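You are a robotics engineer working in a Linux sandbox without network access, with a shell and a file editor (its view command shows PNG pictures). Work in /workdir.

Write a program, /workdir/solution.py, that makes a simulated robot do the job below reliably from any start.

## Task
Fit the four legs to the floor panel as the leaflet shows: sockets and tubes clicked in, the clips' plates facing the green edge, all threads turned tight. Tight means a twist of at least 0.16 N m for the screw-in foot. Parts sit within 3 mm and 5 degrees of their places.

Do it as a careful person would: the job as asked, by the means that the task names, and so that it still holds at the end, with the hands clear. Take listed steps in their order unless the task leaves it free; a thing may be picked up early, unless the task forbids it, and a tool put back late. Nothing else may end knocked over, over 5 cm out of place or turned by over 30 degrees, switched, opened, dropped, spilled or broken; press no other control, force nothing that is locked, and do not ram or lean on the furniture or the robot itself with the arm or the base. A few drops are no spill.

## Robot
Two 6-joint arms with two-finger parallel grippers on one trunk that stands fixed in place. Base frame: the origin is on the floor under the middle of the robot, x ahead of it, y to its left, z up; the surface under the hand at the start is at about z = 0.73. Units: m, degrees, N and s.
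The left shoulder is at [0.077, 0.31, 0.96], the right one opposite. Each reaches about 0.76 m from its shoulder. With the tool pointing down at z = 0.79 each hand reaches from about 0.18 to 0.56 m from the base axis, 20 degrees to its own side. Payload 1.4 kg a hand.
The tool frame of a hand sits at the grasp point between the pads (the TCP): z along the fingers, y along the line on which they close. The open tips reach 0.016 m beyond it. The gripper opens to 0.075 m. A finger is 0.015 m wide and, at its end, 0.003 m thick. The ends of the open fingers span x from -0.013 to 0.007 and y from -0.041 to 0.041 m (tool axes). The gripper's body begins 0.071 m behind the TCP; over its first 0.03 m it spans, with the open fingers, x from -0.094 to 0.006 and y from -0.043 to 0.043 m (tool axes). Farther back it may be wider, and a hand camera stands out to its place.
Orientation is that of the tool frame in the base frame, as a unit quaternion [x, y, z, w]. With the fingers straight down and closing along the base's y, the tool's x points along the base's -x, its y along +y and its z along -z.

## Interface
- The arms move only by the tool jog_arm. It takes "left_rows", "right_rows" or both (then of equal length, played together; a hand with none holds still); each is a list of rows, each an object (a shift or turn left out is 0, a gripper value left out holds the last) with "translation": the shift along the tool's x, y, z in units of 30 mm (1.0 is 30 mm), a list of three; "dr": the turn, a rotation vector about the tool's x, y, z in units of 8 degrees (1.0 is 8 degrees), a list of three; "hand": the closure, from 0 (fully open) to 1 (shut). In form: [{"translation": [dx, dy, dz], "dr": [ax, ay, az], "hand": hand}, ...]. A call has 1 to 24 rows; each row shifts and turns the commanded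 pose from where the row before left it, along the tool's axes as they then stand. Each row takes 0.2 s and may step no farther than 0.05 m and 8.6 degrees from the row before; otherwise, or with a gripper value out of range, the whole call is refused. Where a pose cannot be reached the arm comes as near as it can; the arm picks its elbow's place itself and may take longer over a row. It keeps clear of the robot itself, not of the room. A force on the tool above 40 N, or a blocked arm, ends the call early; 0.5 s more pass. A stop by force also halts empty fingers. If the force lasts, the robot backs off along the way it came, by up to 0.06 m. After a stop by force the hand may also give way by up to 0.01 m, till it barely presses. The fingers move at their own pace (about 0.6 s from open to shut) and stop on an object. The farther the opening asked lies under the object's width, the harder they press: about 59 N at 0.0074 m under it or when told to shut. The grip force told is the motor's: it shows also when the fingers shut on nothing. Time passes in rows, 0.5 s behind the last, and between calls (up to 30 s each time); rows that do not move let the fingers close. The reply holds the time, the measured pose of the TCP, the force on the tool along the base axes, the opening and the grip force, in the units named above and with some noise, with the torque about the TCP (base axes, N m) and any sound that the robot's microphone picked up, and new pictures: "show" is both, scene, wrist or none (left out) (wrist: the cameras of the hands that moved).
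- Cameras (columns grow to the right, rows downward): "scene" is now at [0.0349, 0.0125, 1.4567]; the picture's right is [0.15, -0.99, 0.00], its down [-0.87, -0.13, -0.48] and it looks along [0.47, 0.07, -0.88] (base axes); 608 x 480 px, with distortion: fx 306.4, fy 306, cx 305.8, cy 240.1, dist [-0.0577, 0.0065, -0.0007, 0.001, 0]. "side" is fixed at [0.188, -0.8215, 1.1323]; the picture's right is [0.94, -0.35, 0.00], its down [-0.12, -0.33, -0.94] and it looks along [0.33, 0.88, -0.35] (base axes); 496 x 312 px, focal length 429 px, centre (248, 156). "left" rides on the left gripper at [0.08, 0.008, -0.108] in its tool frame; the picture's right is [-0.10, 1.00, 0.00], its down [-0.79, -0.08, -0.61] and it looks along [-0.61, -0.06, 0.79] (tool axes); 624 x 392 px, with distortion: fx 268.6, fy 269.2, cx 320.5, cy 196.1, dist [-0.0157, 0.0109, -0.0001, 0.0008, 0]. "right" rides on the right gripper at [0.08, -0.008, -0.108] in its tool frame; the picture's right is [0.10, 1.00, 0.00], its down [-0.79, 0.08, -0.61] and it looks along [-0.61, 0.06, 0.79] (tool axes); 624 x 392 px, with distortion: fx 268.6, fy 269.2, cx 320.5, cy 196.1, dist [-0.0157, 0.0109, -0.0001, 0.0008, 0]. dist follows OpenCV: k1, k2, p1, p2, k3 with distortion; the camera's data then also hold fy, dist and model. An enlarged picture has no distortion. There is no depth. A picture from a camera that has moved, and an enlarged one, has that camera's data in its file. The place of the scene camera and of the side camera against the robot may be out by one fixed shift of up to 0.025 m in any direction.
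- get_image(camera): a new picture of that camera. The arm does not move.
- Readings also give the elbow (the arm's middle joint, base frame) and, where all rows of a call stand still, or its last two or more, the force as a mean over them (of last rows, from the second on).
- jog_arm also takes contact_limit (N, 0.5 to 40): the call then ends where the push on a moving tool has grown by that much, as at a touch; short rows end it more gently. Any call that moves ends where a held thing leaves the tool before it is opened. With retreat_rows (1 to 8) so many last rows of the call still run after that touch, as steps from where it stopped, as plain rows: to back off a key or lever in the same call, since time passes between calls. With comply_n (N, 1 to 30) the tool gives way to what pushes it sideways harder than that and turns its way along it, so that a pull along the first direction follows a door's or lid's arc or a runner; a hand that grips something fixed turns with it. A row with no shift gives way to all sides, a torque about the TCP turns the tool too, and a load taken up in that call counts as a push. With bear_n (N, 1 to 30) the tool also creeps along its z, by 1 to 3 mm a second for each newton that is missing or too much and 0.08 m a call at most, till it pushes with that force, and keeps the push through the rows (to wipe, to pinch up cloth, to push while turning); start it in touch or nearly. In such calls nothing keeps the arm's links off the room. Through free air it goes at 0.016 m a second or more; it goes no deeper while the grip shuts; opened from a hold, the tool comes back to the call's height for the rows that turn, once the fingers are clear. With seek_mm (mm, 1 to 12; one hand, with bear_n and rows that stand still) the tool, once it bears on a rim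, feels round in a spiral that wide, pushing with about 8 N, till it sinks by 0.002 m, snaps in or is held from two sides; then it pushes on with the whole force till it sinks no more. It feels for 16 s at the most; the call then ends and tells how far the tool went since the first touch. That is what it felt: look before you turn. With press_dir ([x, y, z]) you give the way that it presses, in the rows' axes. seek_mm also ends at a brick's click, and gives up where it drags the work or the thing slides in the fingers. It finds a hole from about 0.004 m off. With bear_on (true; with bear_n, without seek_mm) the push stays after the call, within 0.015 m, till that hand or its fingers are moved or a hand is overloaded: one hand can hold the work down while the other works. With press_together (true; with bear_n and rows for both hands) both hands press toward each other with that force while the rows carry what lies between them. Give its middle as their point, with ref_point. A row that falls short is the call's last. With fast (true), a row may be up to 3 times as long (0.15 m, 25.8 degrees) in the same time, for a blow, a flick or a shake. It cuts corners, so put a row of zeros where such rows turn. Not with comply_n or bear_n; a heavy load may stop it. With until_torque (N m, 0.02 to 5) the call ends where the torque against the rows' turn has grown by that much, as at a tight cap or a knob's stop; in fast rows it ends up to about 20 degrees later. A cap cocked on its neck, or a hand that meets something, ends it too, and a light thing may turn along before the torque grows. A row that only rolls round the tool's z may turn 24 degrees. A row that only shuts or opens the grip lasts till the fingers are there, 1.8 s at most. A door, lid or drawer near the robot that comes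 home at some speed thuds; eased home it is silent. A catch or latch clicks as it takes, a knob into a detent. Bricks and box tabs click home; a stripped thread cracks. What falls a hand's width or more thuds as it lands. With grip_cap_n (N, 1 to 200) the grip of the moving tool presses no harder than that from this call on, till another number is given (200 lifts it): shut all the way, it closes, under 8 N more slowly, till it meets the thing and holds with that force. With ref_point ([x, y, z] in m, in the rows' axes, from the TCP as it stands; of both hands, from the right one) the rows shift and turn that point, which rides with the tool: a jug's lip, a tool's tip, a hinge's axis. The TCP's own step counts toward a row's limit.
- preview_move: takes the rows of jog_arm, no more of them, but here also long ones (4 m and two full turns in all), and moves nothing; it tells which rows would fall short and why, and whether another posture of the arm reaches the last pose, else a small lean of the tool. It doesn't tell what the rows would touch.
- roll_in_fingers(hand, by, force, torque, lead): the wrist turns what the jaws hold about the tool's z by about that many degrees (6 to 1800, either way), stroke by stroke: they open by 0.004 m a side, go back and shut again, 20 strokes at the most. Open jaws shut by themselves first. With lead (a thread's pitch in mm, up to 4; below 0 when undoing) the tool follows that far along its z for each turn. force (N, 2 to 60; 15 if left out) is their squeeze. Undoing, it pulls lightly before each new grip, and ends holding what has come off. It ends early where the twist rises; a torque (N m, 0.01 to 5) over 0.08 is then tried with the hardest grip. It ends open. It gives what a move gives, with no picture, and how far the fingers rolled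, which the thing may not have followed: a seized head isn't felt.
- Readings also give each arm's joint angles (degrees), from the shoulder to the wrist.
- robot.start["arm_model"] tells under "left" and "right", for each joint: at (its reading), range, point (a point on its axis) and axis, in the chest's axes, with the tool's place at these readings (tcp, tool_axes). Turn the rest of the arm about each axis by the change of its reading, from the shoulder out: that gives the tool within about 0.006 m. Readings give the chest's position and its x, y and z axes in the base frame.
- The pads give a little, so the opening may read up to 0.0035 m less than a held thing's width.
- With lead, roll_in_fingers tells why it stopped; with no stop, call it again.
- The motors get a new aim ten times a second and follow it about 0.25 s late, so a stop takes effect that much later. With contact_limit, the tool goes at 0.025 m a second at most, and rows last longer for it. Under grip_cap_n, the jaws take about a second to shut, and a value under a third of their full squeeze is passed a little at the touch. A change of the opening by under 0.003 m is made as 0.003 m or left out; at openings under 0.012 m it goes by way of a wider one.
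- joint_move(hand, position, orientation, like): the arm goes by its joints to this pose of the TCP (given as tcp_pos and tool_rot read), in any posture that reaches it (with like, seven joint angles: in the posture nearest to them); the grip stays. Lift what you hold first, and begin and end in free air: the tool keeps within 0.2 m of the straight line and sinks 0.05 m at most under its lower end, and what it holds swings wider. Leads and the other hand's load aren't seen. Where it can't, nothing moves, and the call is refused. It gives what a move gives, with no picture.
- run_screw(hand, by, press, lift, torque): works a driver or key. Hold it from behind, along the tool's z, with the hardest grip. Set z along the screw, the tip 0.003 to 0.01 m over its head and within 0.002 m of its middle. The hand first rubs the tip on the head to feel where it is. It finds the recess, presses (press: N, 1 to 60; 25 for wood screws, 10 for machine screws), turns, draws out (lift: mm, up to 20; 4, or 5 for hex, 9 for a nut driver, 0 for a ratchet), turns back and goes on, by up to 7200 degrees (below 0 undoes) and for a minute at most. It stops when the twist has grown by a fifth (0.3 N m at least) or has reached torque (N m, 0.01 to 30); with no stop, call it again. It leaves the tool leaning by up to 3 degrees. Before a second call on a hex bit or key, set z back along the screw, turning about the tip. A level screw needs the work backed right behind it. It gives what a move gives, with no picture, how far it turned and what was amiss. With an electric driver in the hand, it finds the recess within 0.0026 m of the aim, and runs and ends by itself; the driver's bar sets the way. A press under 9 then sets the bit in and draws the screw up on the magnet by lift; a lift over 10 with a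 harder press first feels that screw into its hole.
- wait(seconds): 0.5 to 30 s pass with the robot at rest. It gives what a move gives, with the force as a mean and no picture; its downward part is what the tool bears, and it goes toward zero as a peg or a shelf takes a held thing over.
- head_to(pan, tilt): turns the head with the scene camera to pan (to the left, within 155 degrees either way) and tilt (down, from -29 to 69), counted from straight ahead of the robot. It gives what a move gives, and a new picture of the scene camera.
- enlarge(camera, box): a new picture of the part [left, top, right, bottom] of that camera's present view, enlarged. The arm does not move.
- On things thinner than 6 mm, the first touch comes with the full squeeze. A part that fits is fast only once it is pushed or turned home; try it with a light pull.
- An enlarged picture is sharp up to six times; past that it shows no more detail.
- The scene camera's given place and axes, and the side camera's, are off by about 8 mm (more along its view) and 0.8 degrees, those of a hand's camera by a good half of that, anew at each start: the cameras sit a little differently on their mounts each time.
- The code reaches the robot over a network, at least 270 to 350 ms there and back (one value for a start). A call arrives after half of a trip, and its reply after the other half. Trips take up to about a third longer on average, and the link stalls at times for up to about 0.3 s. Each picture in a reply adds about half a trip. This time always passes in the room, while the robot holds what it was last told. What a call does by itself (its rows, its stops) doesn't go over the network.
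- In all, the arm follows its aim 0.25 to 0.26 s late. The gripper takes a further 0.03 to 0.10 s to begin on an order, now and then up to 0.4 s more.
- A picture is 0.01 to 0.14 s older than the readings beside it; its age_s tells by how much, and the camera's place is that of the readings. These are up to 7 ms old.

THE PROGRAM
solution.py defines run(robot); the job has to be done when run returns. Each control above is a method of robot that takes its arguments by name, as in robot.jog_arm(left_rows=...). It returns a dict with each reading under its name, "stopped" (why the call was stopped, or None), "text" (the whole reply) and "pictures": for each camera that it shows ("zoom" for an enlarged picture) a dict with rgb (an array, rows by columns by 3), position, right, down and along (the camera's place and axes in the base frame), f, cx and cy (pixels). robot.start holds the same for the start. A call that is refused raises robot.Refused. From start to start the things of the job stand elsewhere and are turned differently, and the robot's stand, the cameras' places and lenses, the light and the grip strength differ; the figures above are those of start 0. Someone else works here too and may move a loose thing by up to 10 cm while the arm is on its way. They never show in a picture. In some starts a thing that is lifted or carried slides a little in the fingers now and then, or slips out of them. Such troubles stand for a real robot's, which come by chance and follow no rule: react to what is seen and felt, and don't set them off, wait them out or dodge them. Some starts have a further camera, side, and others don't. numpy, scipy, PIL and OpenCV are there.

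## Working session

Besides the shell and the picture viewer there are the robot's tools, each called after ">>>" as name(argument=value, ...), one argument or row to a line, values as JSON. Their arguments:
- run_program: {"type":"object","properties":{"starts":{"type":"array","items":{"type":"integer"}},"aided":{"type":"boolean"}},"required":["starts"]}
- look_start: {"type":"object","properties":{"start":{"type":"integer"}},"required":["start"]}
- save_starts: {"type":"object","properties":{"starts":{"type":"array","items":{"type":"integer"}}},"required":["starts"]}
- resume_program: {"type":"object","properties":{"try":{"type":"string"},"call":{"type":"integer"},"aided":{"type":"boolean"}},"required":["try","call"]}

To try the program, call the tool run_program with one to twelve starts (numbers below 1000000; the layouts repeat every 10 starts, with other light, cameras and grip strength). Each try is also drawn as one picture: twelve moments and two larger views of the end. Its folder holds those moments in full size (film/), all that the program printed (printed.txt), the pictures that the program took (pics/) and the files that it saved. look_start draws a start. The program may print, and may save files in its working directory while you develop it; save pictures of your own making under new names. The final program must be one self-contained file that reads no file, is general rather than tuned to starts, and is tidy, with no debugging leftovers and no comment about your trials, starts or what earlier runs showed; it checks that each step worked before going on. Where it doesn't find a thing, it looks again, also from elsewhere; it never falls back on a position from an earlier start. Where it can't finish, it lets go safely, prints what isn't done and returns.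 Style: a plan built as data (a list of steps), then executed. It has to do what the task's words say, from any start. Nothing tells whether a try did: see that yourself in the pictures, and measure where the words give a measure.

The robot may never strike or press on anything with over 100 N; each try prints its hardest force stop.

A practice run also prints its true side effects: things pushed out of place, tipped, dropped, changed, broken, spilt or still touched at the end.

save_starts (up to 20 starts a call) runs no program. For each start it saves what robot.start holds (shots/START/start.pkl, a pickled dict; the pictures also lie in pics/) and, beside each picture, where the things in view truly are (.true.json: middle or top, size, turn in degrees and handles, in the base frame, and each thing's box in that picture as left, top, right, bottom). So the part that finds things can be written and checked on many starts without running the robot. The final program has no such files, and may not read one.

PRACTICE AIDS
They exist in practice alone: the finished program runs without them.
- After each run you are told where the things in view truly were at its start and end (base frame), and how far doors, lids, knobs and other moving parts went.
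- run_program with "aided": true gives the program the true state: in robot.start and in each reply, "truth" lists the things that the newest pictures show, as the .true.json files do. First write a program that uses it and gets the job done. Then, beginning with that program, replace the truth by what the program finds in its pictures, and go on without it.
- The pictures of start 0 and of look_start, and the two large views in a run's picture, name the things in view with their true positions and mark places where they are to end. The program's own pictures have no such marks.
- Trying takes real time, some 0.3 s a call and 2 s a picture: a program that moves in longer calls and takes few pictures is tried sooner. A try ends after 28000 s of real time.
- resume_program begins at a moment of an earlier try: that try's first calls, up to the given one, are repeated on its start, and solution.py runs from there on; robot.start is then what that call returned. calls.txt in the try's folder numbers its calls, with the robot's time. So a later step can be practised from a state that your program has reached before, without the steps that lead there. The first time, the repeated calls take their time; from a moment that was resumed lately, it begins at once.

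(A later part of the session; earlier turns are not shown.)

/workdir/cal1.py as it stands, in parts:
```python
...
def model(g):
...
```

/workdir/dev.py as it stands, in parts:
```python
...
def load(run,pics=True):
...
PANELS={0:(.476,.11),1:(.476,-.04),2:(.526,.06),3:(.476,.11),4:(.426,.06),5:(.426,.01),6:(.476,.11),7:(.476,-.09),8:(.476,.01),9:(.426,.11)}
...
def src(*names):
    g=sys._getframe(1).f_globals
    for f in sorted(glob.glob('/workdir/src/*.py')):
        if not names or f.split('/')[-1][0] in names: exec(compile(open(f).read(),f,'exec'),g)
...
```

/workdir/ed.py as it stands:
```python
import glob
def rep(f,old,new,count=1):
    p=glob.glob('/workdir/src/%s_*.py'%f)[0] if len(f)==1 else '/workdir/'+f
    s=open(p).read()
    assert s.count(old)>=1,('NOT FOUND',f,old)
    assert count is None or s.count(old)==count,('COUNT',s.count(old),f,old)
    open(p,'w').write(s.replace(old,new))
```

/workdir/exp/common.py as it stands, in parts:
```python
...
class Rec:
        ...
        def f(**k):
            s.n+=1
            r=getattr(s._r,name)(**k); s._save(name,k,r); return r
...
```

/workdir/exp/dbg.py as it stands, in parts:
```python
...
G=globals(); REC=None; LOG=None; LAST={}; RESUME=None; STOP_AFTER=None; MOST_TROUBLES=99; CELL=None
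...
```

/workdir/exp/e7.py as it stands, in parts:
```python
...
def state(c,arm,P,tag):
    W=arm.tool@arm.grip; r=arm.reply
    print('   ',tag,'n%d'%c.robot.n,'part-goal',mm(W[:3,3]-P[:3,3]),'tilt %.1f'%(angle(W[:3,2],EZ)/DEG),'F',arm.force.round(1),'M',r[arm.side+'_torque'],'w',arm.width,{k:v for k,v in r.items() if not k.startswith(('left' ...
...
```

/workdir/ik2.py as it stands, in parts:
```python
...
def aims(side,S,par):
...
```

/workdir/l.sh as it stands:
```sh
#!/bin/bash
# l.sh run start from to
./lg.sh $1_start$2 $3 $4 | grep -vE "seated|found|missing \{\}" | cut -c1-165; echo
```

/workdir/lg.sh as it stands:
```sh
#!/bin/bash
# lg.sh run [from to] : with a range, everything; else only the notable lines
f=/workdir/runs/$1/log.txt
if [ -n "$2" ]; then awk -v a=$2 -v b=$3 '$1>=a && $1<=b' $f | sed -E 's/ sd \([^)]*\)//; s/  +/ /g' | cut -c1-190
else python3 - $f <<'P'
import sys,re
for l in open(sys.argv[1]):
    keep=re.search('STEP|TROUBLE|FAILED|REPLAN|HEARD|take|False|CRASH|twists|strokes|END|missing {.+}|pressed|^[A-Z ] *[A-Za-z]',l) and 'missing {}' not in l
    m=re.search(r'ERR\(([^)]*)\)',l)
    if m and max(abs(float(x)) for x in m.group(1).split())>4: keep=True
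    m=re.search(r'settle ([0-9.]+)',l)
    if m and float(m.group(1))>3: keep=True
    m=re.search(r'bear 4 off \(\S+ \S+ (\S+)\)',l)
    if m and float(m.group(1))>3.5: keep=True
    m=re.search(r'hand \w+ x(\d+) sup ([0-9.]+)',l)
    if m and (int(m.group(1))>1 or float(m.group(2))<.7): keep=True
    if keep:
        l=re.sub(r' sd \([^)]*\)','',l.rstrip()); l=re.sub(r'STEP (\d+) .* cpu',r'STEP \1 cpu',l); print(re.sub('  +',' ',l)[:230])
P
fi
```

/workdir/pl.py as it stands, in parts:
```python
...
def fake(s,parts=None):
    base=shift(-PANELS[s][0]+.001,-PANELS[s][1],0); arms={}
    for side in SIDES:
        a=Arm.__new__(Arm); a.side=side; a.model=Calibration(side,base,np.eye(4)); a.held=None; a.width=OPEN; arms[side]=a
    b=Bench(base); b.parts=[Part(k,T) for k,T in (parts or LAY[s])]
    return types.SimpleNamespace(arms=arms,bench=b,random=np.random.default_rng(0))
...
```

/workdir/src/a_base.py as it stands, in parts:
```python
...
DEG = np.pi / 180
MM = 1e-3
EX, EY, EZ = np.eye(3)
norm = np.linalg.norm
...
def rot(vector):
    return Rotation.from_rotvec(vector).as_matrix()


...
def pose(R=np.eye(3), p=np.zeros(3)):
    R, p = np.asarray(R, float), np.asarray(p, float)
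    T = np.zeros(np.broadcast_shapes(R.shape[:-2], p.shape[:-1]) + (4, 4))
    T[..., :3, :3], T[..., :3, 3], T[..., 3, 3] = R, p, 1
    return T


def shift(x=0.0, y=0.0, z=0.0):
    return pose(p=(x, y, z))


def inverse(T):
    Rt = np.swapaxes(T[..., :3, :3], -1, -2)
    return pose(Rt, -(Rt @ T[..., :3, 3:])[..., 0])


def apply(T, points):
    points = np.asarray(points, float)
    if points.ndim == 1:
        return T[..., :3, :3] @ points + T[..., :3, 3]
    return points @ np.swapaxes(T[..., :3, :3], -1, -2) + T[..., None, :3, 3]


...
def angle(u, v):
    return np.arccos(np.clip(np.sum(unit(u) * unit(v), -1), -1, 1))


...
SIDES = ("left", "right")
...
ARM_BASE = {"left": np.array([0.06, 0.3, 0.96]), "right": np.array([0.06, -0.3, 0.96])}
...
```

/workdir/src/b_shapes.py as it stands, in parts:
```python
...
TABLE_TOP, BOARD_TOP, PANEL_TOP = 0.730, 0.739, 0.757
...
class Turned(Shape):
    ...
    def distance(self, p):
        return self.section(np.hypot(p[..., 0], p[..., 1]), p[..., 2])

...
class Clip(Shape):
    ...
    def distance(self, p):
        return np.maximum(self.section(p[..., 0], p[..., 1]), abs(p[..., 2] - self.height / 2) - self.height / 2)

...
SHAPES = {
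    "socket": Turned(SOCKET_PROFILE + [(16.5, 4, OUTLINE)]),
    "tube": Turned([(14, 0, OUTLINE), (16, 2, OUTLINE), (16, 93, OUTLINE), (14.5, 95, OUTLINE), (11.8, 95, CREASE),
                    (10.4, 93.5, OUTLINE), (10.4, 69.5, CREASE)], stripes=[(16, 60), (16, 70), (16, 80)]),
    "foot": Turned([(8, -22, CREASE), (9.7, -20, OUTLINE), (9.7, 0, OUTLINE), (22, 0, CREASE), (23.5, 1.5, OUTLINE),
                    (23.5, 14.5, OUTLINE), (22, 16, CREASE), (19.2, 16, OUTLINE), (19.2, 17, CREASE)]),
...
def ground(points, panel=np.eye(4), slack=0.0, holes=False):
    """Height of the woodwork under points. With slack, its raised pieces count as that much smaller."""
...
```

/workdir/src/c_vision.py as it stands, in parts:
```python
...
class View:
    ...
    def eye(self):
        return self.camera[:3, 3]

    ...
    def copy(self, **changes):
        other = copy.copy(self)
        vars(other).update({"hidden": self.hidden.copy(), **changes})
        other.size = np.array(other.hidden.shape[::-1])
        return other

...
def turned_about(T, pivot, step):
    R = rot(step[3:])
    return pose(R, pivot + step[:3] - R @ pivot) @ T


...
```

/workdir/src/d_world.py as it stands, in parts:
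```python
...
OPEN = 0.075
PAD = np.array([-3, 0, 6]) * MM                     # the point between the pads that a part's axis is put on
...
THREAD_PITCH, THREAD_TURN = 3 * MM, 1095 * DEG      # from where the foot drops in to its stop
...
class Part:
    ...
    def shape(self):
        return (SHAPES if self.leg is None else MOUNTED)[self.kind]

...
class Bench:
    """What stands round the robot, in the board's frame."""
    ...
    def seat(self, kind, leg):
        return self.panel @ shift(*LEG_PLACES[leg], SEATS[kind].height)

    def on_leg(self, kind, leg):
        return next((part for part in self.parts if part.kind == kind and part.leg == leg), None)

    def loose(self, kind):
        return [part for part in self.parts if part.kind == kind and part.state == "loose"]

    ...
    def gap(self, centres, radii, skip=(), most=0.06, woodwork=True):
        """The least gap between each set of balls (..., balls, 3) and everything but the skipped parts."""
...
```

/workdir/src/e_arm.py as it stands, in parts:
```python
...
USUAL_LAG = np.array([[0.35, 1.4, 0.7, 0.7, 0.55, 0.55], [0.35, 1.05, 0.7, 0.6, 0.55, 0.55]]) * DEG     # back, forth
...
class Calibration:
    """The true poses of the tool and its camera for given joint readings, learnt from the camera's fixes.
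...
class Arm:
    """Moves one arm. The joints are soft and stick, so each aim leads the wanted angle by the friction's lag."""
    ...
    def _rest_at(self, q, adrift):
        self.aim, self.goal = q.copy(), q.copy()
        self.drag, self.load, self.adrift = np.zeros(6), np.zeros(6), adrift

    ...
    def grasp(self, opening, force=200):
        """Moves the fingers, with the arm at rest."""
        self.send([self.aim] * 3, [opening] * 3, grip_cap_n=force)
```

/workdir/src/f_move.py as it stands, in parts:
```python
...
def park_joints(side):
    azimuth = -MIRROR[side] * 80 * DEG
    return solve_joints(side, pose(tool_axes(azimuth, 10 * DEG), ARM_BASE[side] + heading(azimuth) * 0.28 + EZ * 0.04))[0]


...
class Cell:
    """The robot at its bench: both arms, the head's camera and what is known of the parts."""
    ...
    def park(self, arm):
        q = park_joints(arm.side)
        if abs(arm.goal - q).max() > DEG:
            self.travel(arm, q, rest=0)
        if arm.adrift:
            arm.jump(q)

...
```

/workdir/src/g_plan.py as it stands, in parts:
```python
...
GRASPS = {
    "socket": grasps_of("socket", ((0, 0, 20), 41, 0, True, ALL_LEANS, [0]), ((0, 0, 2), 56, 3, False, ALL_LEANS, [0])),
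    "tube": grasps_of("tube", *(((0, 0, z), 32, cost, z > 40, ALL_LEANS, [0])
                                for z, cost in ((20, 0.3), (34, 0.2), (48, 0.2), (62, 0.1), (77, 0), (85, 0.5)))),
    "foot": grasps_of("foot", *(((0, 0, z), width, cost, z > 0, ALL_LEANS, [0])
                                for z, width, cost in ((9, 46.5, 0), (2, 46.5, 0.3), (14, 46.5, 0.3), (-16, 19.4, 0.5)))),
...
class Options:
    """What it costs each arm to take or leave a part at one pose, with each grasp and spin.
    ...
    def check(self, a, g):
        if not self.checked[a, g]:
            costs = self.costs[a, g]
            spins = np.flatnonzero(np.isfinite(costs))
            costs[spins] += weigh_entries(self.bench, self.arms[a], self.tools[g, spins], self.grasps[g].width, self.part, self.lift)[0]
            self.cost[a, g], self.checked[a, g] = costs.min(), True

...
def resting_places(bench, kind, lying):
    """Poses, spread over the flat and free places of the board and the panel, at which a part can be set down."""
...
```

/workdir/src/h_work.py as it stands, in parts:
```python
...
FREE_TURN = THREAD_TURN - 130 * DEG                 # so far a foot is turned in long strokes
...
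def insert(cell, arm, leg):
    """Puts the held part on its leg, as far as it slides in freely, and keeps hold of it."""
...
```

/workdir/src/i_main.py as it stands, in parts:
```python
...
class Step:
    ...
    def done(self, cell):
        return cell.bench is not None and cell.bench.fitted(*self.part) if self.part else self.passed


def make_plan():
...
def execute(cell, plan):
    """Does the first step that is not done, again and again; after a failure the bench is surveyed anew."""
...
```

```bash
cd /workdir && ./l.sh 022 17 78 135 | cut -c1-150 | head -50; echo; ./l.sh 025 58 103 135 | cut -c1-150
```

```text
 78 172 STEP 3 click in the socket of leg 3 cpu 19 rss 273
 78 172 move cost 15 to leg
 78 172 take socket (-26.2 431.4 756.5) t0 left h20 lean 35
 79 176 fix l OK x1 0.86/124 0.87/13 surprise (0.1 -2.9 0.6|-0.4 0.2 -0.5) panel (1.1 0.0) 0.0
 80 176 sight socket True x1 sup 0.84/156 o0.79 c0.87 slide 4.8 moved (3.0 -0.3 0.2|0.2 0.1 0.0) ERR(3.8 1.1 -0.3) tilt 0.1/0
 86 187 shut w 0.0394 off (-0.0 -0.9 -0.1|0.1 -0.0 0.1)
 89 193 hand socket x1 sup 0.95/127 o0.90 c0.97 moved (0.8 -0.1 -0.7|-0.2 0.2 0.1) w 0.0394 ERR(0.9 1.1 2.0) tilt 1.0/1
 89 193 fix l OK x1 0.87/92 0.94/32 surprise (-0.7 1.2 0.3|0.7 0.3 -0.4) panel (0.4 -0.1) -0.0
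 91 197 settle 0.4 in 1 q3 51
 93 198 hand socket x1 sup 0.96/126 o0.92 c0.97 moved (-0.1 -0.0 0.2|-0.0 0.3 -0.0) w 0.0394 ERR(0.7 2.5 2.7) tilt 0.4/1
 93 198 fix l OK x1 0.81/89 0.94/30 surprise (-0.5 0.1 -1.0|0.2 -0.1 -0.0) panel (0.0 -0.2) -0.1
 93 198 settle 0.2 in 0 q3 51
 95 203 bear 4 off (1.7 -1.5 8.9) turn 0.9 F [1.1, -1.8, 11.4] 
 96 206 bear 0 off (-1.3 3.3 -5.5) turn 1.0 F [0.3, 0.5, -3.0] 
 98 207 hand socket x1 sup 0.94/126 o0.89 c0.96 moved (-0.0 -0.0 -0.1|0.1 -0.1 -0.1) w 0.0394 ERR(-0.0 2.0 2.3) tilt 1.1/1
 98 207 fix l OK x1 0.87/96 0.94/34 surprise (-0.3 0.2 -1.1|0.1 -0.0 0.0) panel (-0.2 -0.1) -0.1
 103 215 settle 0.4 in 4 q3 51
 105 216 hand socket x1 sup 0.95/126 o0.90 c0.97 moved (0.0 -0.0 -0.0|0.0 0.0 -0.0) w 0.0394 ERR(-2.3 1.0 0.1) tilt 1.2/2
 105 216 fix l OK x1 0.85/105 0.94/33 surprise (1.5 0.6 1.1|-0.1 -0.1 0.2) panel (-0.3 -0.2) -0.0
 109 223 settle 0.4 in 4 q3 52
 111 227 bear 4 off (0.2 -0.6 8.9) turn 0.6 F [2.8, -0.2, 12.2] 
 112 230 bear 0 off (-2.0 3.4 -4.5) turn 0.9 F [0.5, -1.0, -2.8] 
 114 231 hand socket x1 sup 0.95/126 o0.90 c0.96 moved (0.1 -0.0 -0.1|-0.1 -0.0 0.0) w 0.0394 ERR(0.2 1.2 2.1) tilt 0.9/1
 114 231 fix l OK x1 0.86/100 0.95/35 surprise (-0.2 0.7 -0.7|0.1 0.1 -0.0) panel (-0.4 -0.2) -0.0
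 119 240 settle 2.2 in 4 q3 51
 121 241 hand socket x1 sup 0.95/126 o0.90 c0.97 moved (-0.1 -0.0 0.2|-0.0 0.1 0.0) w 0.0394 ERR(-0.4 2.2 0.8) tilt 0.1/1
 121 241 fix l OK x1 0.82/99 0.93/26 surprise (-0.3 -0.3 0.9|-0.1 0.0 -0.0) panel (-0.5 -0.2) -0.0
 122 243 settle 0.4 in 1 q3 51
 124 247 bear 4 off (-0.5 -2.3 9.0) turn 0.6 F [3.2, -1.3, 12.1] 
 125 249 bear 0 off (-0.6 0.3 -1.1) turn 0.5 F [1.5, -2.4, -3.7] 
 127 251 hand socket x1 sup 0.95/126 o0.90 c0.96 moved (0.0 -0.0 -0.1|-0.0 -0.0 0.0) w 0.0394 ERR(-1.7 1.3 2.0) tilt 1.7/1
 127 251 fix l OK x1 0.82/96 0.94/30 surprise (1.5 0.7 -0.4|-0.0 -0.1 0.1) panel (-0.5 -0.2) 0.0
 132 259 settle 0.8 in 4 q3 52
 134 261 hand socket x1 sup 0.95/126 o0.89 c0.97 moved (-0.0 0.0 -0.0|0.1 -0.0 -0.0) w 0.0394 ERR(-0.4 2.1 0.9) tilt 0.9/1
 134 261 fix l OK x1 0.83/103 0.94/34 surprise (0.4 -0.2 0.7|-0.0 -0.0 0.0) panel (-0.5 -0.2) 0.0


 103 212 STEP 4 click in the socket of leg 4 cpu 17 rss 267
 103 212 move cost 13 to leg
 103 212 take socket (176.4 332.7 756.7) t0 left h20 lean 35
 104 217 fix l OK x1 0.94/30 0.00/0 surprise (-0.5 0.4 -0.7|-0.3 0.2 0.1) panel (0.5 -0.0) -0.0
 105 217 sight socket True x1 sup 0.90/154 o0.84 c0.93 slide 3.6 moved (1.5 -0.8 0.0|0.1 0.0 0.0) ERR(3.8 0.9 -0.3) tilt 0.2/0
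 111 228 shut w 0.0393 off (-0.5 -0.4 -0.9|-0.1 -0.2 0.1)
 114 234 hand socket x1 sup 0.98/123 o0.95 c0.97 moved (0.9 0.2 -1.1|-0.2 0.0 0.1) w 0.0393 ERR(-1.1 -0.2 0.3) tilt 0.6/1
 114 234 fix l OK x1 0.95/112 0.94/87 surprise (0.1 1.5 1.5|0.4 0.0 0.3) panel (-0.2 -0.1) 0.1
 117 240 settle 0.6 in 2 q3 125
 119 241 hand socket x1 sup 0.98/124 o0.95 c0.97 moved (-0.0 -0.1 0.0|-0.1 0.1 0.0) w 0.0393 ERR(-1.0 1.6 2.5) tilt 1.2/1
 119 241 fix l OK x1 0.83/107 0.82/76 surprise (-0.7 -1.3 -0.6|-0.1 0.1 -0.2) panel (-0.4 -0.0) 0.1
 124 249 settle 1.6 in 5 q3 125
 126 253 bear 4 off (1.6 -0.9 9.7) turn 0.7 F [-4.5, 2.7, 14.9] 
 127 255 bear 0 off (0.9 -0.3 0.5) turn 0.5 F [0.5, -0.3, -3.1] 
 129 260 hand socket x1 sup 0.96/123 o0.92 c0.97 moved (-0.2 0.0 0.3|-0.0 0.1 0.0) w 0.0393 ERR(-1.2 -0.2 0.3) tilt 0.5/1
 129 260 fix l OK x1 0.82/117 0.78/49 surprise (0.8 0.6 0.5|-0.3 -0.0 -0.2) panel (-0.3 0.1) 0.0
 133 266 settle 0.6 in 3 q3 124
 135 268 hand socket x1 sup 0.93/122 o0.88 c0.94 moved (0.0 -0.0 0.0|0.1 -0.0 -0.0) w 0.0393 ERR(-0.2 1.3 1.4) tilt 1.3/1
 135 268 fix l OK x1 0.70/101 0.79/41 surprise (-0.5 -0.4 -1.1|0.1 0.1 -0.1) panel (-0.4 0.2) 0.0
 135 268 settle 0.4 in 0 q3 124
```

```bash
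cd /workdir && ./l.sh 025 59 160 240 | cut -c1-170; ./l.sh 025 52 300 335 | cut -c1-170
```

```text
 163 320 shut w 0.0312 off (-0.5 0.2 0.1|-0.1 -0.1 -0.1)
 167 331 hand tube x2 sup 0.91/77 o0.91 c0.84 moved (0.2 0.4 -0.0|0.0 -0.0 -0.0) w 0.0312 ERR(5.4 -1.0 1.9) tilt 1.5/2
 167 331 fix r OK x2 0.90/89 0.00/0 surprise (-5.1 2.3 -1.9|-0.5 0.3 0.7) panel (1.0 1.3) 0.1
 172 339 settle 1.5 in 4 q3 79
 174 340 hand tube x51 sup 0.79/76 o0.77 c0.79 moved (0.9 0.2 -0.7|0.1 1.4 -0.4) w 0.0308 ERR(-1.4 0.2 1.3) tilt 1.7/0
 174 340 fix r OK x1 0.81/78 0.60/3 surprise (0.4 0.1 -1.1|-0.1 -0.2 -0.1) panel (0.9 1.4) 0.2
 179 349 settle 1.0 in 5 q3 79
 181 353 bear 4 off (4.6 7.4 16.6) turn 2.7 F [-4.3, -3.9, 9.2] 
 182 356 bear 0 off (3.1 0.5 4.2) turn 0.5 F [2.2, 3.7, -3.2] 
 182 356 TROUBLE Trouble('the hand has no room for that grasp') best < hover < insert < carry_out < bring < click_in < f < execute
 186 361 hand tube x2 sup 0.94/77 o0.91 c0.92 moved (-0.8 0.0 0.6|-0.1 -1.0 0.3) w 0.0308 ERR(1.1 -0.1 2.0) tilt 0.7/1
 188 365 hand tube x2 sup 0.90/77 o0.88 c0.88 moved (-0.1 -0.1 -0.0|-0.0 0.1 0.1) w 0.0308 ERR(-0.7 1.4 1.6) tilt 0.7/0
 188 365 fix r OK x1 0.38/24 0.85/25 surprise (0.4 0.5 -1.6|-0.4 -0.1 0.2) panel (0.9 1.4) 0.2
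 191 370 bear 1 off (0.1 -2.6 -1.0) turn 0.5 F [-2.2, -4.3, 2.4] 
 207 390 head 0 58 0.74/594 0.97/110 panel (0.0 -0.2) -0.0
 207 390 STEP 7 click in the tube of leg 2 cpu 24 rss 318
 207 390 move cost 10 to leg
 207 390 take tube (-10.4 -2.8 803.9) t0 left h77 lean 10
 208 402 fix l OK x1 0.83/247 0.95/57 surprise (-0.4 -0.9 1.1|-0.1 0.1 -0.3) panel (0.4 -0.0) -0.0
 209 402 sight tube True x2 sup 0.86/154 o0.90 c0.77 slide 0.0 moved (0.1 0.0 0.5|0.2 0.7 0.0) ERR(0.7 0.2 0.4) tilt 0.5/0
 213 410 shut w 0.0308 off (0.2 -1.4 0.8|0.0 -0.4 0.2)
 216 414 hand tube x2 sup 0.94/109 o0.91 c0.93 moved (-0.0 -0.2 -0.7|-0.1 -1.0 0.0) w 0.0308 ERR(0.5 -1.1 0.5) tilt 2.5/2
 216 414 fix l OK x1 0.80/57 0.95/39 surprise (-0.0 1.1 -0.2|-0.0 -0.0 0.0) panel (0.5 -0.1) -0.0
 221 422 settle 0.9 in 4 q3 62
 223 423 hand tube x2 sup 0.95/109 o0.91 c0.95 moved (-0.1 0.0 0.1|-0.0 -0.0 0.0) w 0.0308 ERR(1.0 0.6 0.4) tilt 0.7/0
 223 423 fix l OK x1 0.82/53 0.95/40 surprise (-0.1 -0.5 -0.7|0.0 0.1 0.1) panel (0.6 -0.1) 0.0
 227 430 settle 0.6 in 4 q3 63
 229 434 bear 4 off (-1.2 1.3 -0.1) turn 0.5 F [-1.6, -0.4, 7.2] 
 233 440 push 20 snap
 234 442 pressed tube to 20 clicked True firmest 64
 237 448 STEP 8 click in the tube of leg 3 cpu 25 rss 318
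 237 448 move cost 28 to (30.0 -380.0 765.0) t0
 237 448 take tube (129.3 -295.9 755.2) t90 right h34 lean 70

 302 614 fix l OK x1 0.98/79 0.00/0 surprise (-0.2 -0.4 -0.6|-0.5 0.0 -0.1) panel (0.2 0.2) 0.0
 303 614 sight clip True x1 sup 0.97/126 o0.97 c0.94 slide 1.5 moved (-0.2 0.5 0.2|0.1 -0.5 -0.1) ERR(-0.2 0.4 0.3) tilt 0.5/0 yaw 86.2/87.0
 306 619 settle 2.1 in 2 q3 54
 309 624 shut w 0.0404 off (-0.7 0.1 -1.0|-0.2 -0.1 0.2)
 311 629 TROUBLE Trouble('the left arm stopped: stopped in row 5 (left hand): the held thing left the tool; the commanded pose is now the measured one') send < follo
 327 642 head 0 58 0.89/595 0.97/106 panel (-0.6 -0.0) 0.0
 327 642 missing {'foot': 1}
```

```bash
cd /workdir && export OMP_NUM_THREADS=1 OPENBLAS_NUM_THREADS=1 && python - <<'E'
from ed import rep
rep('h','''SECOND_TRIES = np.array([(0, 0), (0, 0), (1.5, 0), (-1.5, 0), (0, 1.5), (0, -1.5)]) * MM     # offsets at a hole
''','''SECOND_TRIES = np.array([(0, 0), (0, 0), (1.5, 0), (-1.5, 0), (0, 1.5), (0, -1.5),       # offsets at a hole
                         (2.2, 2.2), (-2.2, -2.2), (2.2, -2.2), (-2.2, 2.2)]) * MM
''')
E
cat > /tmp/q7.py <<'E'
import sys; sys.path.insert(0,'/workdir')
from pl import *
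for s in range(10):
    c=fake(s); P=c.bench.parts; gaps=[]
    for a in P: gaps.append(min((b.shape.distance(apply(inverse(b.pose)@a.pose,a.shape.points))).min() for b in P if b is not a))
    reach=[min(norm((apply(c.bench.base,ARM_BASE[x])-p.middle)[:2]) for x in SIDES) for p in P]
    M=np.array([p.middle for p in P])
    print(s,'gaps',np.sort(np.array(gaps)*1e3).round()[:6],'reach',np.sort(reach)[[0,-2,-1]].round(2),'x',M[:,0].min().round(3),M[:,0].max().round(3),'y',M[:,1].min().round(2),M[:,1].max().round(2),' '.join('%s%d'%(p.kind[0],angle(p.pose[:3,2],EZ)/DEG) for p in sorted(P,key=lambda p:p.kind)))
E
python /tmp/q7.py
```

```text
load 0.4 {'socket': 80, 'tube': 258, 'foot': 162, 'clip': 156}
0 gaps [24. 24. 31. 31. 33. 33.] reach [0.25 0.55 0.57] x -0.184 0.14 y -0.47 0.44 c0 c1 f0 f34 f0 f1 s26 s0 s10 s0 t89 t89 t100 t0
1 gaps [16. 22. 25. 26. 26. 27.] reach [0.24 0.57 0.59] x -0.177 0.168 y -0.44 0.43 c2 c1 f0 f0 f0 f7 s0 s0 s26 s0 t89 t90 t90 t89
2 gaps [ 9.  9. 11. 11. 29. 40.] reach [0.31 0.6  0.65] x -0.182 0.182 y -0.47 0.4 c0 c0 f0 f34 f0 f1 s0 s25 s26 s5 t89 t89 t91 t90
3 gaps [10. 11. 32. 38. 38. 42.] reach [0.26 0.55 0.56] x -0.18 0.146 y -0.45 0.42 c2 c0 f0 f1 f1 f0 s12 s0 s25 s0 t89 t89 t89 t89
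4 gaps [ 1.  1.  7.  8. 47. 47.] reach [0.22 0.59 0.61] x -0.182 0.184 y -0.51 0.44 c1 c0 f0 f0 f0 f179 s0 s0 s26 s26 t90 t89 t90 t1
5 gaps [ 3.  5. 12. 12. 26. 26.] reach [0.18 0.51 0.54] x -0.186 0.174 y -0.45 0.43 c1 c1 f0 f60 f0 f1 s26 s0 s26 s0 t89 t89 t90 t90
6 gaps [15. 19. 35. 44. 46. 47.] reach [0.24 0.6  0.61] x -0.186 0.187 y -0.54 0.43 c1 c0 f0 f61 f179 f61 s0 s0 s0 s0 t89 t88 t89 t89
7 gaps [33. 34. 34. 34. 35. 38.] reach [0.24 0.6  0.62] x -0.176 0.184 y -0.44 0.43 c1 c1 f0 f0 f0 f0 s0 s6 s0 s0 t1 t91 t89 t89
8 gaps [21. 21. 21. 22. 22. 28.] reach [0.26 0.57 0.59] x -0.173 0.176 y -0.52 0.43 c1 c1 f0 f1 f179 f0 s0 s0 s0 s0 t88 t90 t90 t89
9 gaps [ 1.  2. 18. 41. 44. 46.] reach [0.19 0.53 0.57] x -0.188 0.173 y -0.48 0.4 c3 c1 f0 f1 f1 f0 s26 s25 s0 s0 t90 t90 t89 t99
```

```bash
cd /workdir && export OMP_NUM_THREADS=1 OPENBLAS_NUM_THREADS=1 && cat > dry.py <<'E'
# dry.py from to [-v]: the whole program on random layouts with ideal sight and motion
from dev import *
import time,types,traceback,io
src()
LAY=pickle.load(open('data/layouts.pkl','rb')); V='-v' in sys.argv
def layout(rng):
    stand=PANELS[rng.integers(10)]; base=shift(-stand[0],-stand[1],0); parts=[]
    for kind in ['clip']*2+['socket','tube','foot']*4:
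        S=SHAPES[kind]
        while True:
            tilt=rng.choice({'socket':[0,0,0,26,26],'tube':[90]*12+[0],'foot':[0]*8+[63,63,180],'clip':[0]}[kind])
            R=rot(EZ*rng.uniform(0,7))@rot(EY*tilt*DEG)
            x=rng.uniform(-.187,.187); y=rng.uniform(.03,.44) if kind in('socket','clip') else -rng.uniform(-.06,.47 if rng.random()<.9 else .54)
            if not .18<min(norm((apply(base,ARM_BASE[s]))[:2]-[x,y]) for s in SIDES)<.64: continue
            T=pose(R,[x,y,0]-R@S.middle); P=apply(T,S.points); g=ground(P,np.eye(4),-2*MM)
            if np.ptp(g)>0 or g[0]==PANEL_TOP: continue
            if kind=='socket' and tilt==0: pass
            T=shift(0,0,g[0]-P[:,2].min())@T; p=Part(kind,T)
            if Bench(base).gap(apply(T,S.points),np.zeros(1),woodwork=False)<0: continue
            if all(b.shape.distance(apply(inverse(b.pose)@T,S.points)).min()>rng.choice([2,15,20,20])*MM for b in parts): parts.append(p); break
    return base,parts
class Refused(Exception): pass
def make(seed):
    rng=np.random.default_rng(seed); base,parts=layout(rng); c=Cell.__new__(Cell); c.arms={}; c.robot=types.SimpleNamespace(Refused=Refused); c.rng=rng
    for side in SIDES:
        a=Arm.__new__(Arm); a.side=side; a.model=Calibration(side,base,np.eye(4)); a.model.x[:12]=np.clip(rng.normal(size=12),-1.6,1.6)*Calibration.PRIOR[:12]*.8
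        a.held=a.grip=None; a.width=a.opening=OPEN; a.q=park_joints(side); a._rest_at(a.q,0); a.lag=USUAL_LAG.copy(); a.clicked=False; a.cell=c; c.arms[side]=a
    c.bench=Bench(base); c.bench.parts=parts; c.random=np.random.default_rng(0); c.takes=0; c.worst=1
    return c
def send(a,aims,openings=None,show=False,**k):
    a.q=a.goal.copy(); a.aim=aims[-1]; a.opening=a.opening if openings is None else openings[-1]
    a.width=a.opening if a.opening>0 else a.want
    if a.load.any() and a.held and a.held.leg is not None: a.clicked=True
Arm.send=send; Arm.want=0.0465
def jump(a,q): a.q=q.copy(); a._rest_at(q,0)
Arm.jump=jump; Arm._learn_lag=lambda *a:None
Arm.twist=lambda a:1.0*(a.held.turned>THREAD_TURN)
Cell.fix=lambda *a:True; Cell.sweep=lambda *a:None
def survey(c):
    for arm in c.arms.values(): c.park(arm)
Cell.survey=survey
def sight(c,arm,part):
    if part.leg is None: part.pose=turned_about(part.pose,part.middle,c.rng.normal(size=6)*[.001,.001,0,0,0,.02])
    elif part.kind=='foot': part.turned=FREE_TURN; part.pose=shift(0,0,-.008)@c.bench.seat('foot',part.leg)
    return True
Cell.sight=sight
def look(c,arm):
    if arm.fresh: arm.grip=turned_about(arm.grip,PAD,c.rng.normal(size=6)*[.0012,0,.0012,0,.03,.01]); arm.fresh=False
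    return 0.0
Cell.look_in_hand=look
_take=take
def take(c,arm,part,grasp):
    arm.want=grasp.width; arm.fresh=True; c.takes+=1
    if V: print('  take',part.kind,(part.middle*1e3).round(),'t%d'%round(angle(part.pose[:3,2],EZ)/DEG),arm.side,'h%d lean %d'%(round(apply(grasp.tool,PAD)[2]*1e3),round(grasp.lean/DEG)))
    ok=_take(c,arm,part,grasp)
    if V and not ok: print('  REPLAN')
    return ok
_ps=plan_strokes
def plan_strokes(*a):
    r=_ps(*a); r[0].want=r[1].width; return r
_rec=recover
def recover(c):
    e=sys.exc_info()[1]
    if e is not None: c.troubles.append('%s<%s'%(str(e)[:34],'<'.join([f.name for f in traceback.extract_tb(e.__traceback__)[::-1]][1:4])))
    _rec(c)
def inspect(c,dither):
    survey(c)
    if not c.turned:
        c.turned=True; clip=c.bench.on_leg('clip',c.rng.integers(2,4)); clip.pose=clip.pose@pose(rot(EZ*c.rng.choice([-1,1])*c.rng.uniform(4,18)*DEG)); clip.state='placed'
def go(seed):
    c=make(seed); c.troubles=[]; c.turned=False; plan=make_plan(); plan[0].passed=True
    with contextlib.redirect_stdout(sys.stdout if V else io.StringIO()): execute(c,plan)
    return c,[i for i,s in enumerate(plan) if not s.done(c)]
if __name__=='__main__':
    import collections
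    seeds=range(int(sys.argv[1]),int(sys.argv[2])) if ',' not in sys.argv[1] else map(int,sys.argv[1].strip(',').split(','))
    for seed in seeds:
        t=time.time(); c,left=go(seed)
        print(seed,'FAIL step %d'%left[0] if left else 'ok','takes',c.takes,'%.0fs'%(time.time()-t),dict(collections.Counter(c.troubles)) or '',flush=True)
E
timeout 250 python dry.py 0 12 > /tmp/d1.txt 2>&1 & timeout 250 python dry.py 12 24 > /tmp/d2.txt 2>&1; wait; cat /tmp/d1.txt /tmp/d2.txt | cut -c1-250
```

```text
0 ok takes 16 8s 
1 ok takes 18 7s 
2 ok takes 16 4s 
3 ok takes 19 6s 
4 ok takes 18 7s 
5 ok takes 17 3s 
6 ok takes 19 7s 
7 ok takes 18 4s 
8 ok takes 17 6s 
9 ok takes 17 4s 
10 ok takes 19 5s 
11 ok takes 17 6s 
12 FAIL step 9 takes 8 19s {'no tube can be brought to leg 4<bring<click_in<execute': 8}
13 ok takes 17 4s 
14 ok takes 16 3s 
15 ok takes 16 5s 
16 ok takes 16 4s 
17 ok takes 18 6s 
18 ok takes 19 5s 
19 ok takes 17 4s 
20 ok takes 19 11s 
21 ok takes 18 7s 
22 FAIL step 11 takes 22 9s {'the clip on leg 4 does not face th<execute': 1, 'no clear way for the left arm<travel<park<survey': 6}
23 ok takes 19 6s 
```

```bash
cd /workdir && export OMP_NUM_THREADS=1 OPENBLAS_NUM_THREADS=1 && timeout 560 python dry.py 24 124 > /tmp/d1.txt 2>&1 & cd /workdir && export OMP_NUM_THREADS=1 OPENBLAS_NUM_THREADS=1 && timeout 560 python dry.py 124 224 > /tmp/d2.txt 2>&1; wait; cat /tmp/d1.txt /tmp/d2.txt | wc -l; cat /tmp/d1.txt /tmp/d2.txt | grep -E "FAIL|\{|Error" | cut -c1-250
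```

```text
169
29 FAIL step 10 takes 23 9s {'the clip on leg 3 does not face th<execute': 1, 'no clear way for the left arm<travel<park<survey': 6}
38 FAIL step 9 takes 10 21s {'no tube can be brought to leg 4<bring<click_in<execute': 8}
39 FAIL step 10 takes 19 9s {'the clip on leg 3 does not face th<execute': 1, 'no clear way for the right arm<travel<park<survey': 6}
41 FAIL step 9 takes 10 18s {'no tube can be brought to leg 4<bring<click_in<execute': 8}
82 FAIL step 9 takes 8 20s {'no tube can be brought to leg 4<bring<click_in<execute': 8}
83 ok takes 19 7s {'no clear way for the right arm<travel<travel_to<stand_off': 1}
85 FAIL step 11 takes 22 11s {'the clip on leg 4 does not face th<execute': 1, 'no clear way for the left arm<travel<park<survey': 6}
86 FAIL step 10 takes 21 8s {'the clip on leg 3 does not face th<execute': 1, 'no clear way for the right arm<travel<park<survey': 6}
91 FAIL step 9 takes 9 18s {'no tube can be brought to leg 4<bring<click_in<execute': 8}
96 FAIL step 9 takes 10 20s {'no tube can be brought to leg 4<bring<click_in<execute': 8}
124 FAIL step 9 takes 8 16s {'no tube can be brought to leg 4<bring<click_in<execute': 8}
125 FAIL step 9 takes 9 21s {'no tube can be brought to leg 4<bring<click_in<execute': 8}
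136 FAIL step 10 takes 18 4s {'the clip on leg 3 does not face th<execute': 1, 'no clear way for the right arm<travel<park<survey': 6}
148 ok takes 19 8s {'no clear way for the left arm<travel<travel_to<stand_off': 1}
166 FAIL step 10 takes 21 8s {'the clip on leg 3 does not face th<execute': 1, 'no clear way for the left arm<travel<park<survey': 6}
176 FAIL step 9 takes 11 24s {'no tube can be brought to leg 4<bring<click_in<execute': 8}
179 FAIL step 10 takes 23 12s {'the clip on leg 3 does not face th<execute': 1, 'no clear way for the left arm<travel<park<survey': 6}
203 FAIL step 9 takes 10 14s {'no tube can be brought to leg 4<bring<click_in<execute': 8}
```

```bash
cd /workdir && export OMP_NUM_THREADS=1 OPENBLAS_NUM_THREADS=1 && cat > /tmp/q8.py <<'E'
import sys; sys.path.insert(0,'/workdir'); sys.argv=sys.argv[:1]
import dry; from dry import *
dry.MOST_TRIES=1
for seed in (12,38,41,82,91,96,124,125,176,203):
    c,left=go(seed); t=c.bench.loose('tube')[0]; ax=t.pose[:3,2]
    near=sorted((round(1e3*b.shape.distance(apply(inverse(b.pose)@t.pose,t.shape.points)).min()),b.kind[0]+b.state[0]) for b in c.bench.parts if b is not t)[:2]
    arms=list(c.arms.values()); res=[]
    for label,parts in (('now',c.bench.parts),('nolegs',[p for p in c.bench.parts if p.state=='loose']),('alone',[t])):
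        b=copy.copy(c.bench); b.parts=parts; o=Options(b,'tube',t.pose,GRASPS['tube'],arms,t,step=10); n0=np.isfinite(o.cost).sum()
        for a,g in zip(*np.nonzero(~o.checked)): o.check(a,g)
        res.append('%s %d/%d'%(label,np.isfinite(o.cost).sum(),n0))
    print(seed,'stand',(-c.bench.base[:2,3]).round(2),(t.middle*1e3).round(),'t%d az %d'%(angle(ax,EZ)/DEG,np.arctan2(ax[1],ax[0])/DEG),near,*res,t.shifted)
E
python /tmp/q8.py; python dry.py 22, -v | tail -22 | cut -c1-150
```

```text
12 stand [0.48 0.11] [  70. -171.  755.] t89 az -179 [(28, 'sf'), (41, 'tf')] now 0/148 nolegs 0/148 alone 0/148 False
38 stand [0.53 0.06] [ 165. -255.  755.] t89 az 100 [(82, 'sf'), (93, 'fl')] now 0/122 nolegs 0/122 alone 0/122 False
41 stand [0.48 0.11] [166. -36. 755.] t89 az -81 [(47, 'sf'), (60, 'tf')] now 0/198 nolegs 0/198 alone 0/198 False
82 stand [ 0.48 -0.09] [161.   2. 755.] t89 az 86 [(54, 'sf'), (54, 'sf')] now 0/204 nolegs 1/204 alone 1/204 False
91 stand [ 0.48 -0.09] [ 167. -398.  755.] t89 az 79 [(90, 'fl'), (150, 'sf')] now 0/150 nolegs 0/150 alone 0/150 False
96 stand [0.48 0.01] [163. -87. 755.] t89 az 84 [(33, 'sf'), (46, 'tf')] now 0/197 nolegs 5/197 alone 5/197 False
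124 stand [0.48 0.01] [162. -41. 755.] t89 az -95 [(31, 'sf'), (44, 'tf')] now 0/201 nolegs 0/201 alone 0/201 False
125 stand [0.43 0.06] [-119. -393.  755.] t89 az -179 [(87, 'fl'), (100, 'fl')] now 24/214 nolegs 24/214 alone 24/214 False
176 stand [0.53 0.06] [ 145. -294.  755.] t89 az 92 [(82, 'sf'), (90, 'fl')] now 21/154 nolegs 21/154 alone 21/154 False
203 stand [0.48 0.11] [-10.   0. 773.] t89 az 0 [(59, 'sf'), (59, 'sf')] now 59/131 nolegs 60/131 alone 60/131 True
While clearing the left hand: no clear way for the left arm.
While trying to slide a clip onto leg 4, its plate toward the green edge: no clear way for the left arm.
While clearing the left hand: no clear way for the left arm.
While clearing the left hand: no clear way for the left arm.
While clearing the left hand: no clear way for the left arm.
While trying to slide a clip onto leg 4, its plate toward the green edge: no clear way for the left arm.
While clearing the left hand: no clear way for the left arm.
While clearing the left hand: no clear way for the left arm.
While clearing the left hand: no clear way for the left arm.
While trying to slide a clip onto leg 4, its plate toward the green edge: no clear way for the left arm.
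While clearing the left hand: no clear way for the left arm.
While clearing the left hand: no clear way for the left arm.
While clearing the left hand: no clear way for the left arm.
While trying to slide a clip onto leg 4, its plate toward the green edge: no clear way for the left arm.
While clearing the left hand: no clear way for the left arm.
While clearing the left hand: no clear way for the left arm.
While clearing the left hand: no clear way for the left arm.
While trying to slide a clip onto leg 4, its plate toward the green edge: no clear way for the left arm.
While clearing the left hand: no clear way for the left arm.
While clearing the left hand: no clear way for the left arm.
While clearing the left hand: no clear way for the left arm.
22 FAIL step 11 takes 22 12s {'the clip on leg 4 does not face th<execute': 1, 'no clear way for the left arm<travel<park<survey': 6}
```

```bash
cd /workdir && export OMP_NUM_THREADS=1 OPENBLAS_NUM_THREADS=1 && cat > /tmp/q8.py <<'E'
import sys; sys.path.insert(0,'/workdir'); sys.argv=sys.argv[:1]
import dry; from dry import *
dry.MOST_TRIES=1
def name(a,g): G=GRASPS['tube'][g]; return '%s%d/%d'%('LR'[a],round(apply(G.tool,PAD)[2]*1e3),round(G.lean/DEG))
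def full(o):
    for a,g in zip(*np.nonzero(~o.checked)): o.check(a,g)
    return np.isfinite(o.cost)
for seed in (125,176,203):
    c,left=go(seed); t=c.bench.loose('tube')[0]; arms=list(c.arms.values()); b=c.bench
    src_=full(Options(b,'tube',t.pose,GRASPS['tube'],arms,t,step=10)); goal=full(Options(b,'tube',b.seat('tube',3),GRASPS['tube'],arms,seated=True))
    print(seed,'src',' '.join(name(*k) for k in zip(*np.nonzero(src_)))); print('  goal',' '.join(name(*k) for k in zip(*np.nonzero(goal))))
    print('  x',[(a.model.x[6:12]/DEG).round(1) for a in arms])
    for lying in (False,True):
        P=resting_places(b,'tube',lying); S=[full(Options(b,'tube',p,GRASPS['tube'],arms,step=20)) for p in P]
        print('  lying',lying,len(P),'places',sorted({tuple((apply(p,SHAPES['tube'].middle)[:2]*1e3).round().astype(int).tolist()) for p in P}) if lying else '','from src',sum((s&src_).any() for s in S),'to goal',sum((s&goal).any() for s in S))
E
python /tmp/q8.py;  python dry.py 203, -v | head -12 | cut -c1-150
```

```text
125 src R20/-110 R20/-100 R20/-90 R20/-80 R34/-120 R34/-110 R34/-100 R34/-90 R34/-80 R48/-120 R48/-110 R48/-100 R48/-90 R62/-120 R62/-110 R62/-100 R62/-90 R77/-120 R77/-110 R77/-100 R77/-90 R85/-120 R85/-110 R85/-100
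  goal L48/-60 L48/-55 L48/-50 L48/-45 L48/-40 L48/-35 L48/-30 L48/-25 L48/-20 L48/-15 L48/-10 L48/-5 L48/0 L48/5 L48/10 L48/15 L48/20 L48/25 L48/30 L48/35 L48/40 L48/45 L48/50 L48/55 L48/60 L62/-70 L62/-60 L62/-55 L62/-50 L62/-45 L62/-40 L62/-35 L62/-30 L62/-25 L62/-20 L62/-15 L62/-10 L62/-5 L62/0 L62/5 L62/10 L62/15 L62/20 L62/25 L62/30 L62/35 L62/40 L62/45 L62/50 L62/55 L62/60 L62/70 L77/-70 L77/-60 L77/-55 L77/-50 L77/-45 L77/-40 L77/-35 L77/-30 L77/-25 L77/-20 L77/-15 L77/-10 L77/-5 L77/0 L77/5 L77/10 L77/15 L77/20 L77/25 L77/30 L77/35 L77/40 L77/45 L77/50 L77/55 L77/60 L77/70 L85/-70 L85/-60 L85/-55 L85/-50 L85/-45 L85/-40 L85/-35 L85/-30 L85/-25 L85/-20 L85/-15 L85/-10 L85/-5 L85/0 L85/5 L85/10 L85/15 L85/20 L85/25 L85/30 L85/35 L85/40 L85/45 L85/50 L85/55 L85/60 L85/70 R48/-55 R48/-50 R48/-45 R48/-40 R48/-35 R48/-30 R48/-25 R48/25 R48/30 R48/35 R48/40 R48/45 R48/50 R48/55 R48/60 R48/70 R62/-60 R62/-55 R62/-50 R62/-45 R62/-40 R62/-35 R62/-30 R62/25 R62/30 R62/35 R62/40 R62/45 R62/50 R62/55 R62/60 R62/70 R77/-60 R77/-55 R77/-50 R77/-45 R77/-40 R77/-35 R77/-30 R77/25 R77/30 R77/35 R77/40 R77/45 R77/50 R77/55 R77/60 R77/70 R85/-60 R85/-55 R85/-50 R85/-45 R85/-40 R85/-35 R85/25 R85/30 R85/35 R85/40 R85/45 R85/50 R85/55 R85/60 R85/70
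  x [array([ 0.9,  0.4, -0.8,  3. , -2.2,  0.2]), array([ 0. ,  0.3, -0.5,  1.3, -2. , -2.9])]
  lying False 28 places  from src 0 to goal 28
  lying True 16 places [(-70, 280), (-10, 0)] from src 0 to goal 13
176 src R20/-90 R20/-80 R20/90 R20/100 R34/-90 R34/-80 R34/90 R34/100 R48/-90 R48/-80 R48/100 R62/-90 R62/-80 R62/100 R77/-90 R77/-80 R77/100 R85/-100 R85/-90 R85/-80 R85/100
  goal L48/-60 L48/-55 L48/-50 L48/-45 L48/-40 L48/-35 L48/-30 L48/-25 L48/-20 L48/-15 L48/-10 L48/-5 L48/0 L48/5 L48/10 L48/15 L48/20 L48/25 L48/30 L48/35 L48/40 L48/45 L48/50 L48/55 L48/60 L48/70 L62/-70 L62/-60 L62/-55 L62/-50 L62/-45 L62/-40 L62/-35 L62/-30 L62/-25 L62/-20 L62/-15 L62/-10 L62/-5 L62/0 L62/5 L62/10 L62/15 L62/20 L62/25 L62/30 L62/35 L62/40 L62/45 L62/50 L62/55 L62/60 L62/70 L77/-70 L77/-60 L77/-55 L77/-50 L77/-45 L77/-40 L77/-35 L77/-30 L77/-25 L77/-20 L77/-15 L77/-10 L77/-5 L77/0 L77/5 L77/10 L77/15 L77/20 L77/25 L77/30 L77/35 L77/40 L77/45 L77/50 L77/55 L77/60 L77/70 L85/-70 L85/-60 L85/-55 L85/-50 L85/-45 L85/-40 L85/-35 L85/-30 L85/-25 L85/-20 L85/-15 L85/-10 L85/-5 L85/0 L85/5 L85/10 L85/15 L85/20 L85/25 L85/30 L85/35 L85/40 L85/45 L85/50 L85/55 L85/60 L85/70 R48/-60 R48/-55 R48/-50 R48/30 R48/35 R48/40 R48/45 R48/50 R48/55 R48/60 R48/70 R62/-60 R62/-55 R62/-50 R62/30 R62/35 R62/40 R62/45 R62/50 R62/55 R62/60 R62/70 R77/-60 R77/-55 R77/30 R77/35 R77/40 R77/45 R77/50 R77/55 R77/60 R77/70 R85/-60 R85/-55 R85/30 R85/35 R85/40 R85/45 R85/50 R85/55 R85/60 R85/70
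  x [array([-0.2,  0.3,  0.6,  2.1,  3.6, -1. ]), array([ 0.5,  0.7, -0.5,  1.1,  1.3,  2.7])]
  lying False 29 places  from src 0 to goal 29
  lying True 24 places [(-70, 280), (-10, 0), (90, 400)] from src 0 to goal 15
203 src L20/80 L20/90 L20/100 L20/110 L20/120 L20/130 L20/140 L34/80 L34/90 L34/100 L34/110 L34/120 L34/130 L34/140 L48/90 L48/100 L48/110 L48/120 L48/130 L48/140 L62/90 L62/100 L62/110 L62/120 L62/130 L62/140 L77/90 L77/100 L77/110 L77/120 L77/130 L77/140 L85/90 L85/100 L85/110 L85/120 L85/130 L85/140 R20/110 R20/120 R20/130 R20/140 R34/110 R34/120 R34/130 R34/140 R48/110 R48/120 R48/130 R48/140 R62/120 R62/130 R62/140 R77/120 R77/130 R77/140 R85/120 R85/130 R85/140
  goal L48/-60 L48/-55 L48/-50 L48/-45 L48/-40 L48/-35 L48/-30 L48/-25 L48/-20 L48/-15 L48/-10 L48/-5 L48/0 L48/5 L48/10 L48/15 L48/20 L48/25 L48/30 L48/35 L48/40 L48/45 L48/50 L48/55 L48/60 L48/70 L62/-70 L62/-60 L62/-55 L62/-50 L62/-45 L62/-40 L62/-35 L62/-30 L62/-25 L62/-20 L62/-15 L62/-10 L62/-5 L62/0 L62/5 L62/10 L62/15 L62/20 L62/25 L62/30 L62/35 L62/40 L62/45 L62/50 L62/55 L62/60 L62/70 L77/-70 L77/-60 L77/-55 L77/-50 L77/-45 L77/-40 L77/-35 L77/-30 L77/-25 L77/-20 L77/-15 L77/-10 L77/-5 L77/0 L77/5 L77/10 L77/15 L77/20 L77/25 L77/30 L77/35 L77/40 L77/45 L77/50 L77/55 L77/60 L77/70 L85/-70 L85/-60 L85/-55 L85/-50 L85/-45 L85/-40 L85/-35 L85/-30 L85/-25 L85/-20 L85/-15 L85/-10 L85/-5 L85/0 L85/5 L85/10 L85/15 L85/20 L85/25 L85/30 L85/35 L85/40 L85/45 L85/50 L85/55 L85/60 L85/70 R48/40 R48/45 R48/50 R48/55 R48/60 R48/70 R62/40 R62/45 R62/50 R62/55 R62/60 R62/70 R77/40 R77/45 R77/50 R77/55 R77/60 R77/70 R85/40 R85/45 R85/50 R85/55 R85/60 R85/70
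  x [array([-0.6, -0.2, -0.9, -2.6,  0.6,  3.8]), array([ 0.2,  0.2,  0.2, -0.3, -0. ,  2.8])]
  lying False 29 places  from src 0 to goal 29
  lying True 0 places [] from src 0 to goal 0
  take socket [-84. 424. 757.] t0 left h20 lean 30
  take socket [-163.  236.  757.] t0 left h20 lean 20
  take socket [-22. 346. 772.] t26 left h20 lean -5
  take socket [-14. 182. 758.] t26 left h20 lean -5
  take foot [164. -74. 757.] t180 left h-16 lean -130
  take tube [-159.  -93.  786.] t0 left h77 lean 35
  take tube [ -94. -257.  769.] t90 left h77 lean -60
  take tube [  25. -506.  746.] t90 right h20 lean 120
  take tube [-10.   0. 773.] t90 left h77 lean 55
  take tube [ 157. -261.  755.] t90 right h20 lean 130
While trying to click in the tube of leg 4: no tube can be brought to leg 4.
While trying to click in the tube of leg 4: no tube can be brought to leg 4.
```

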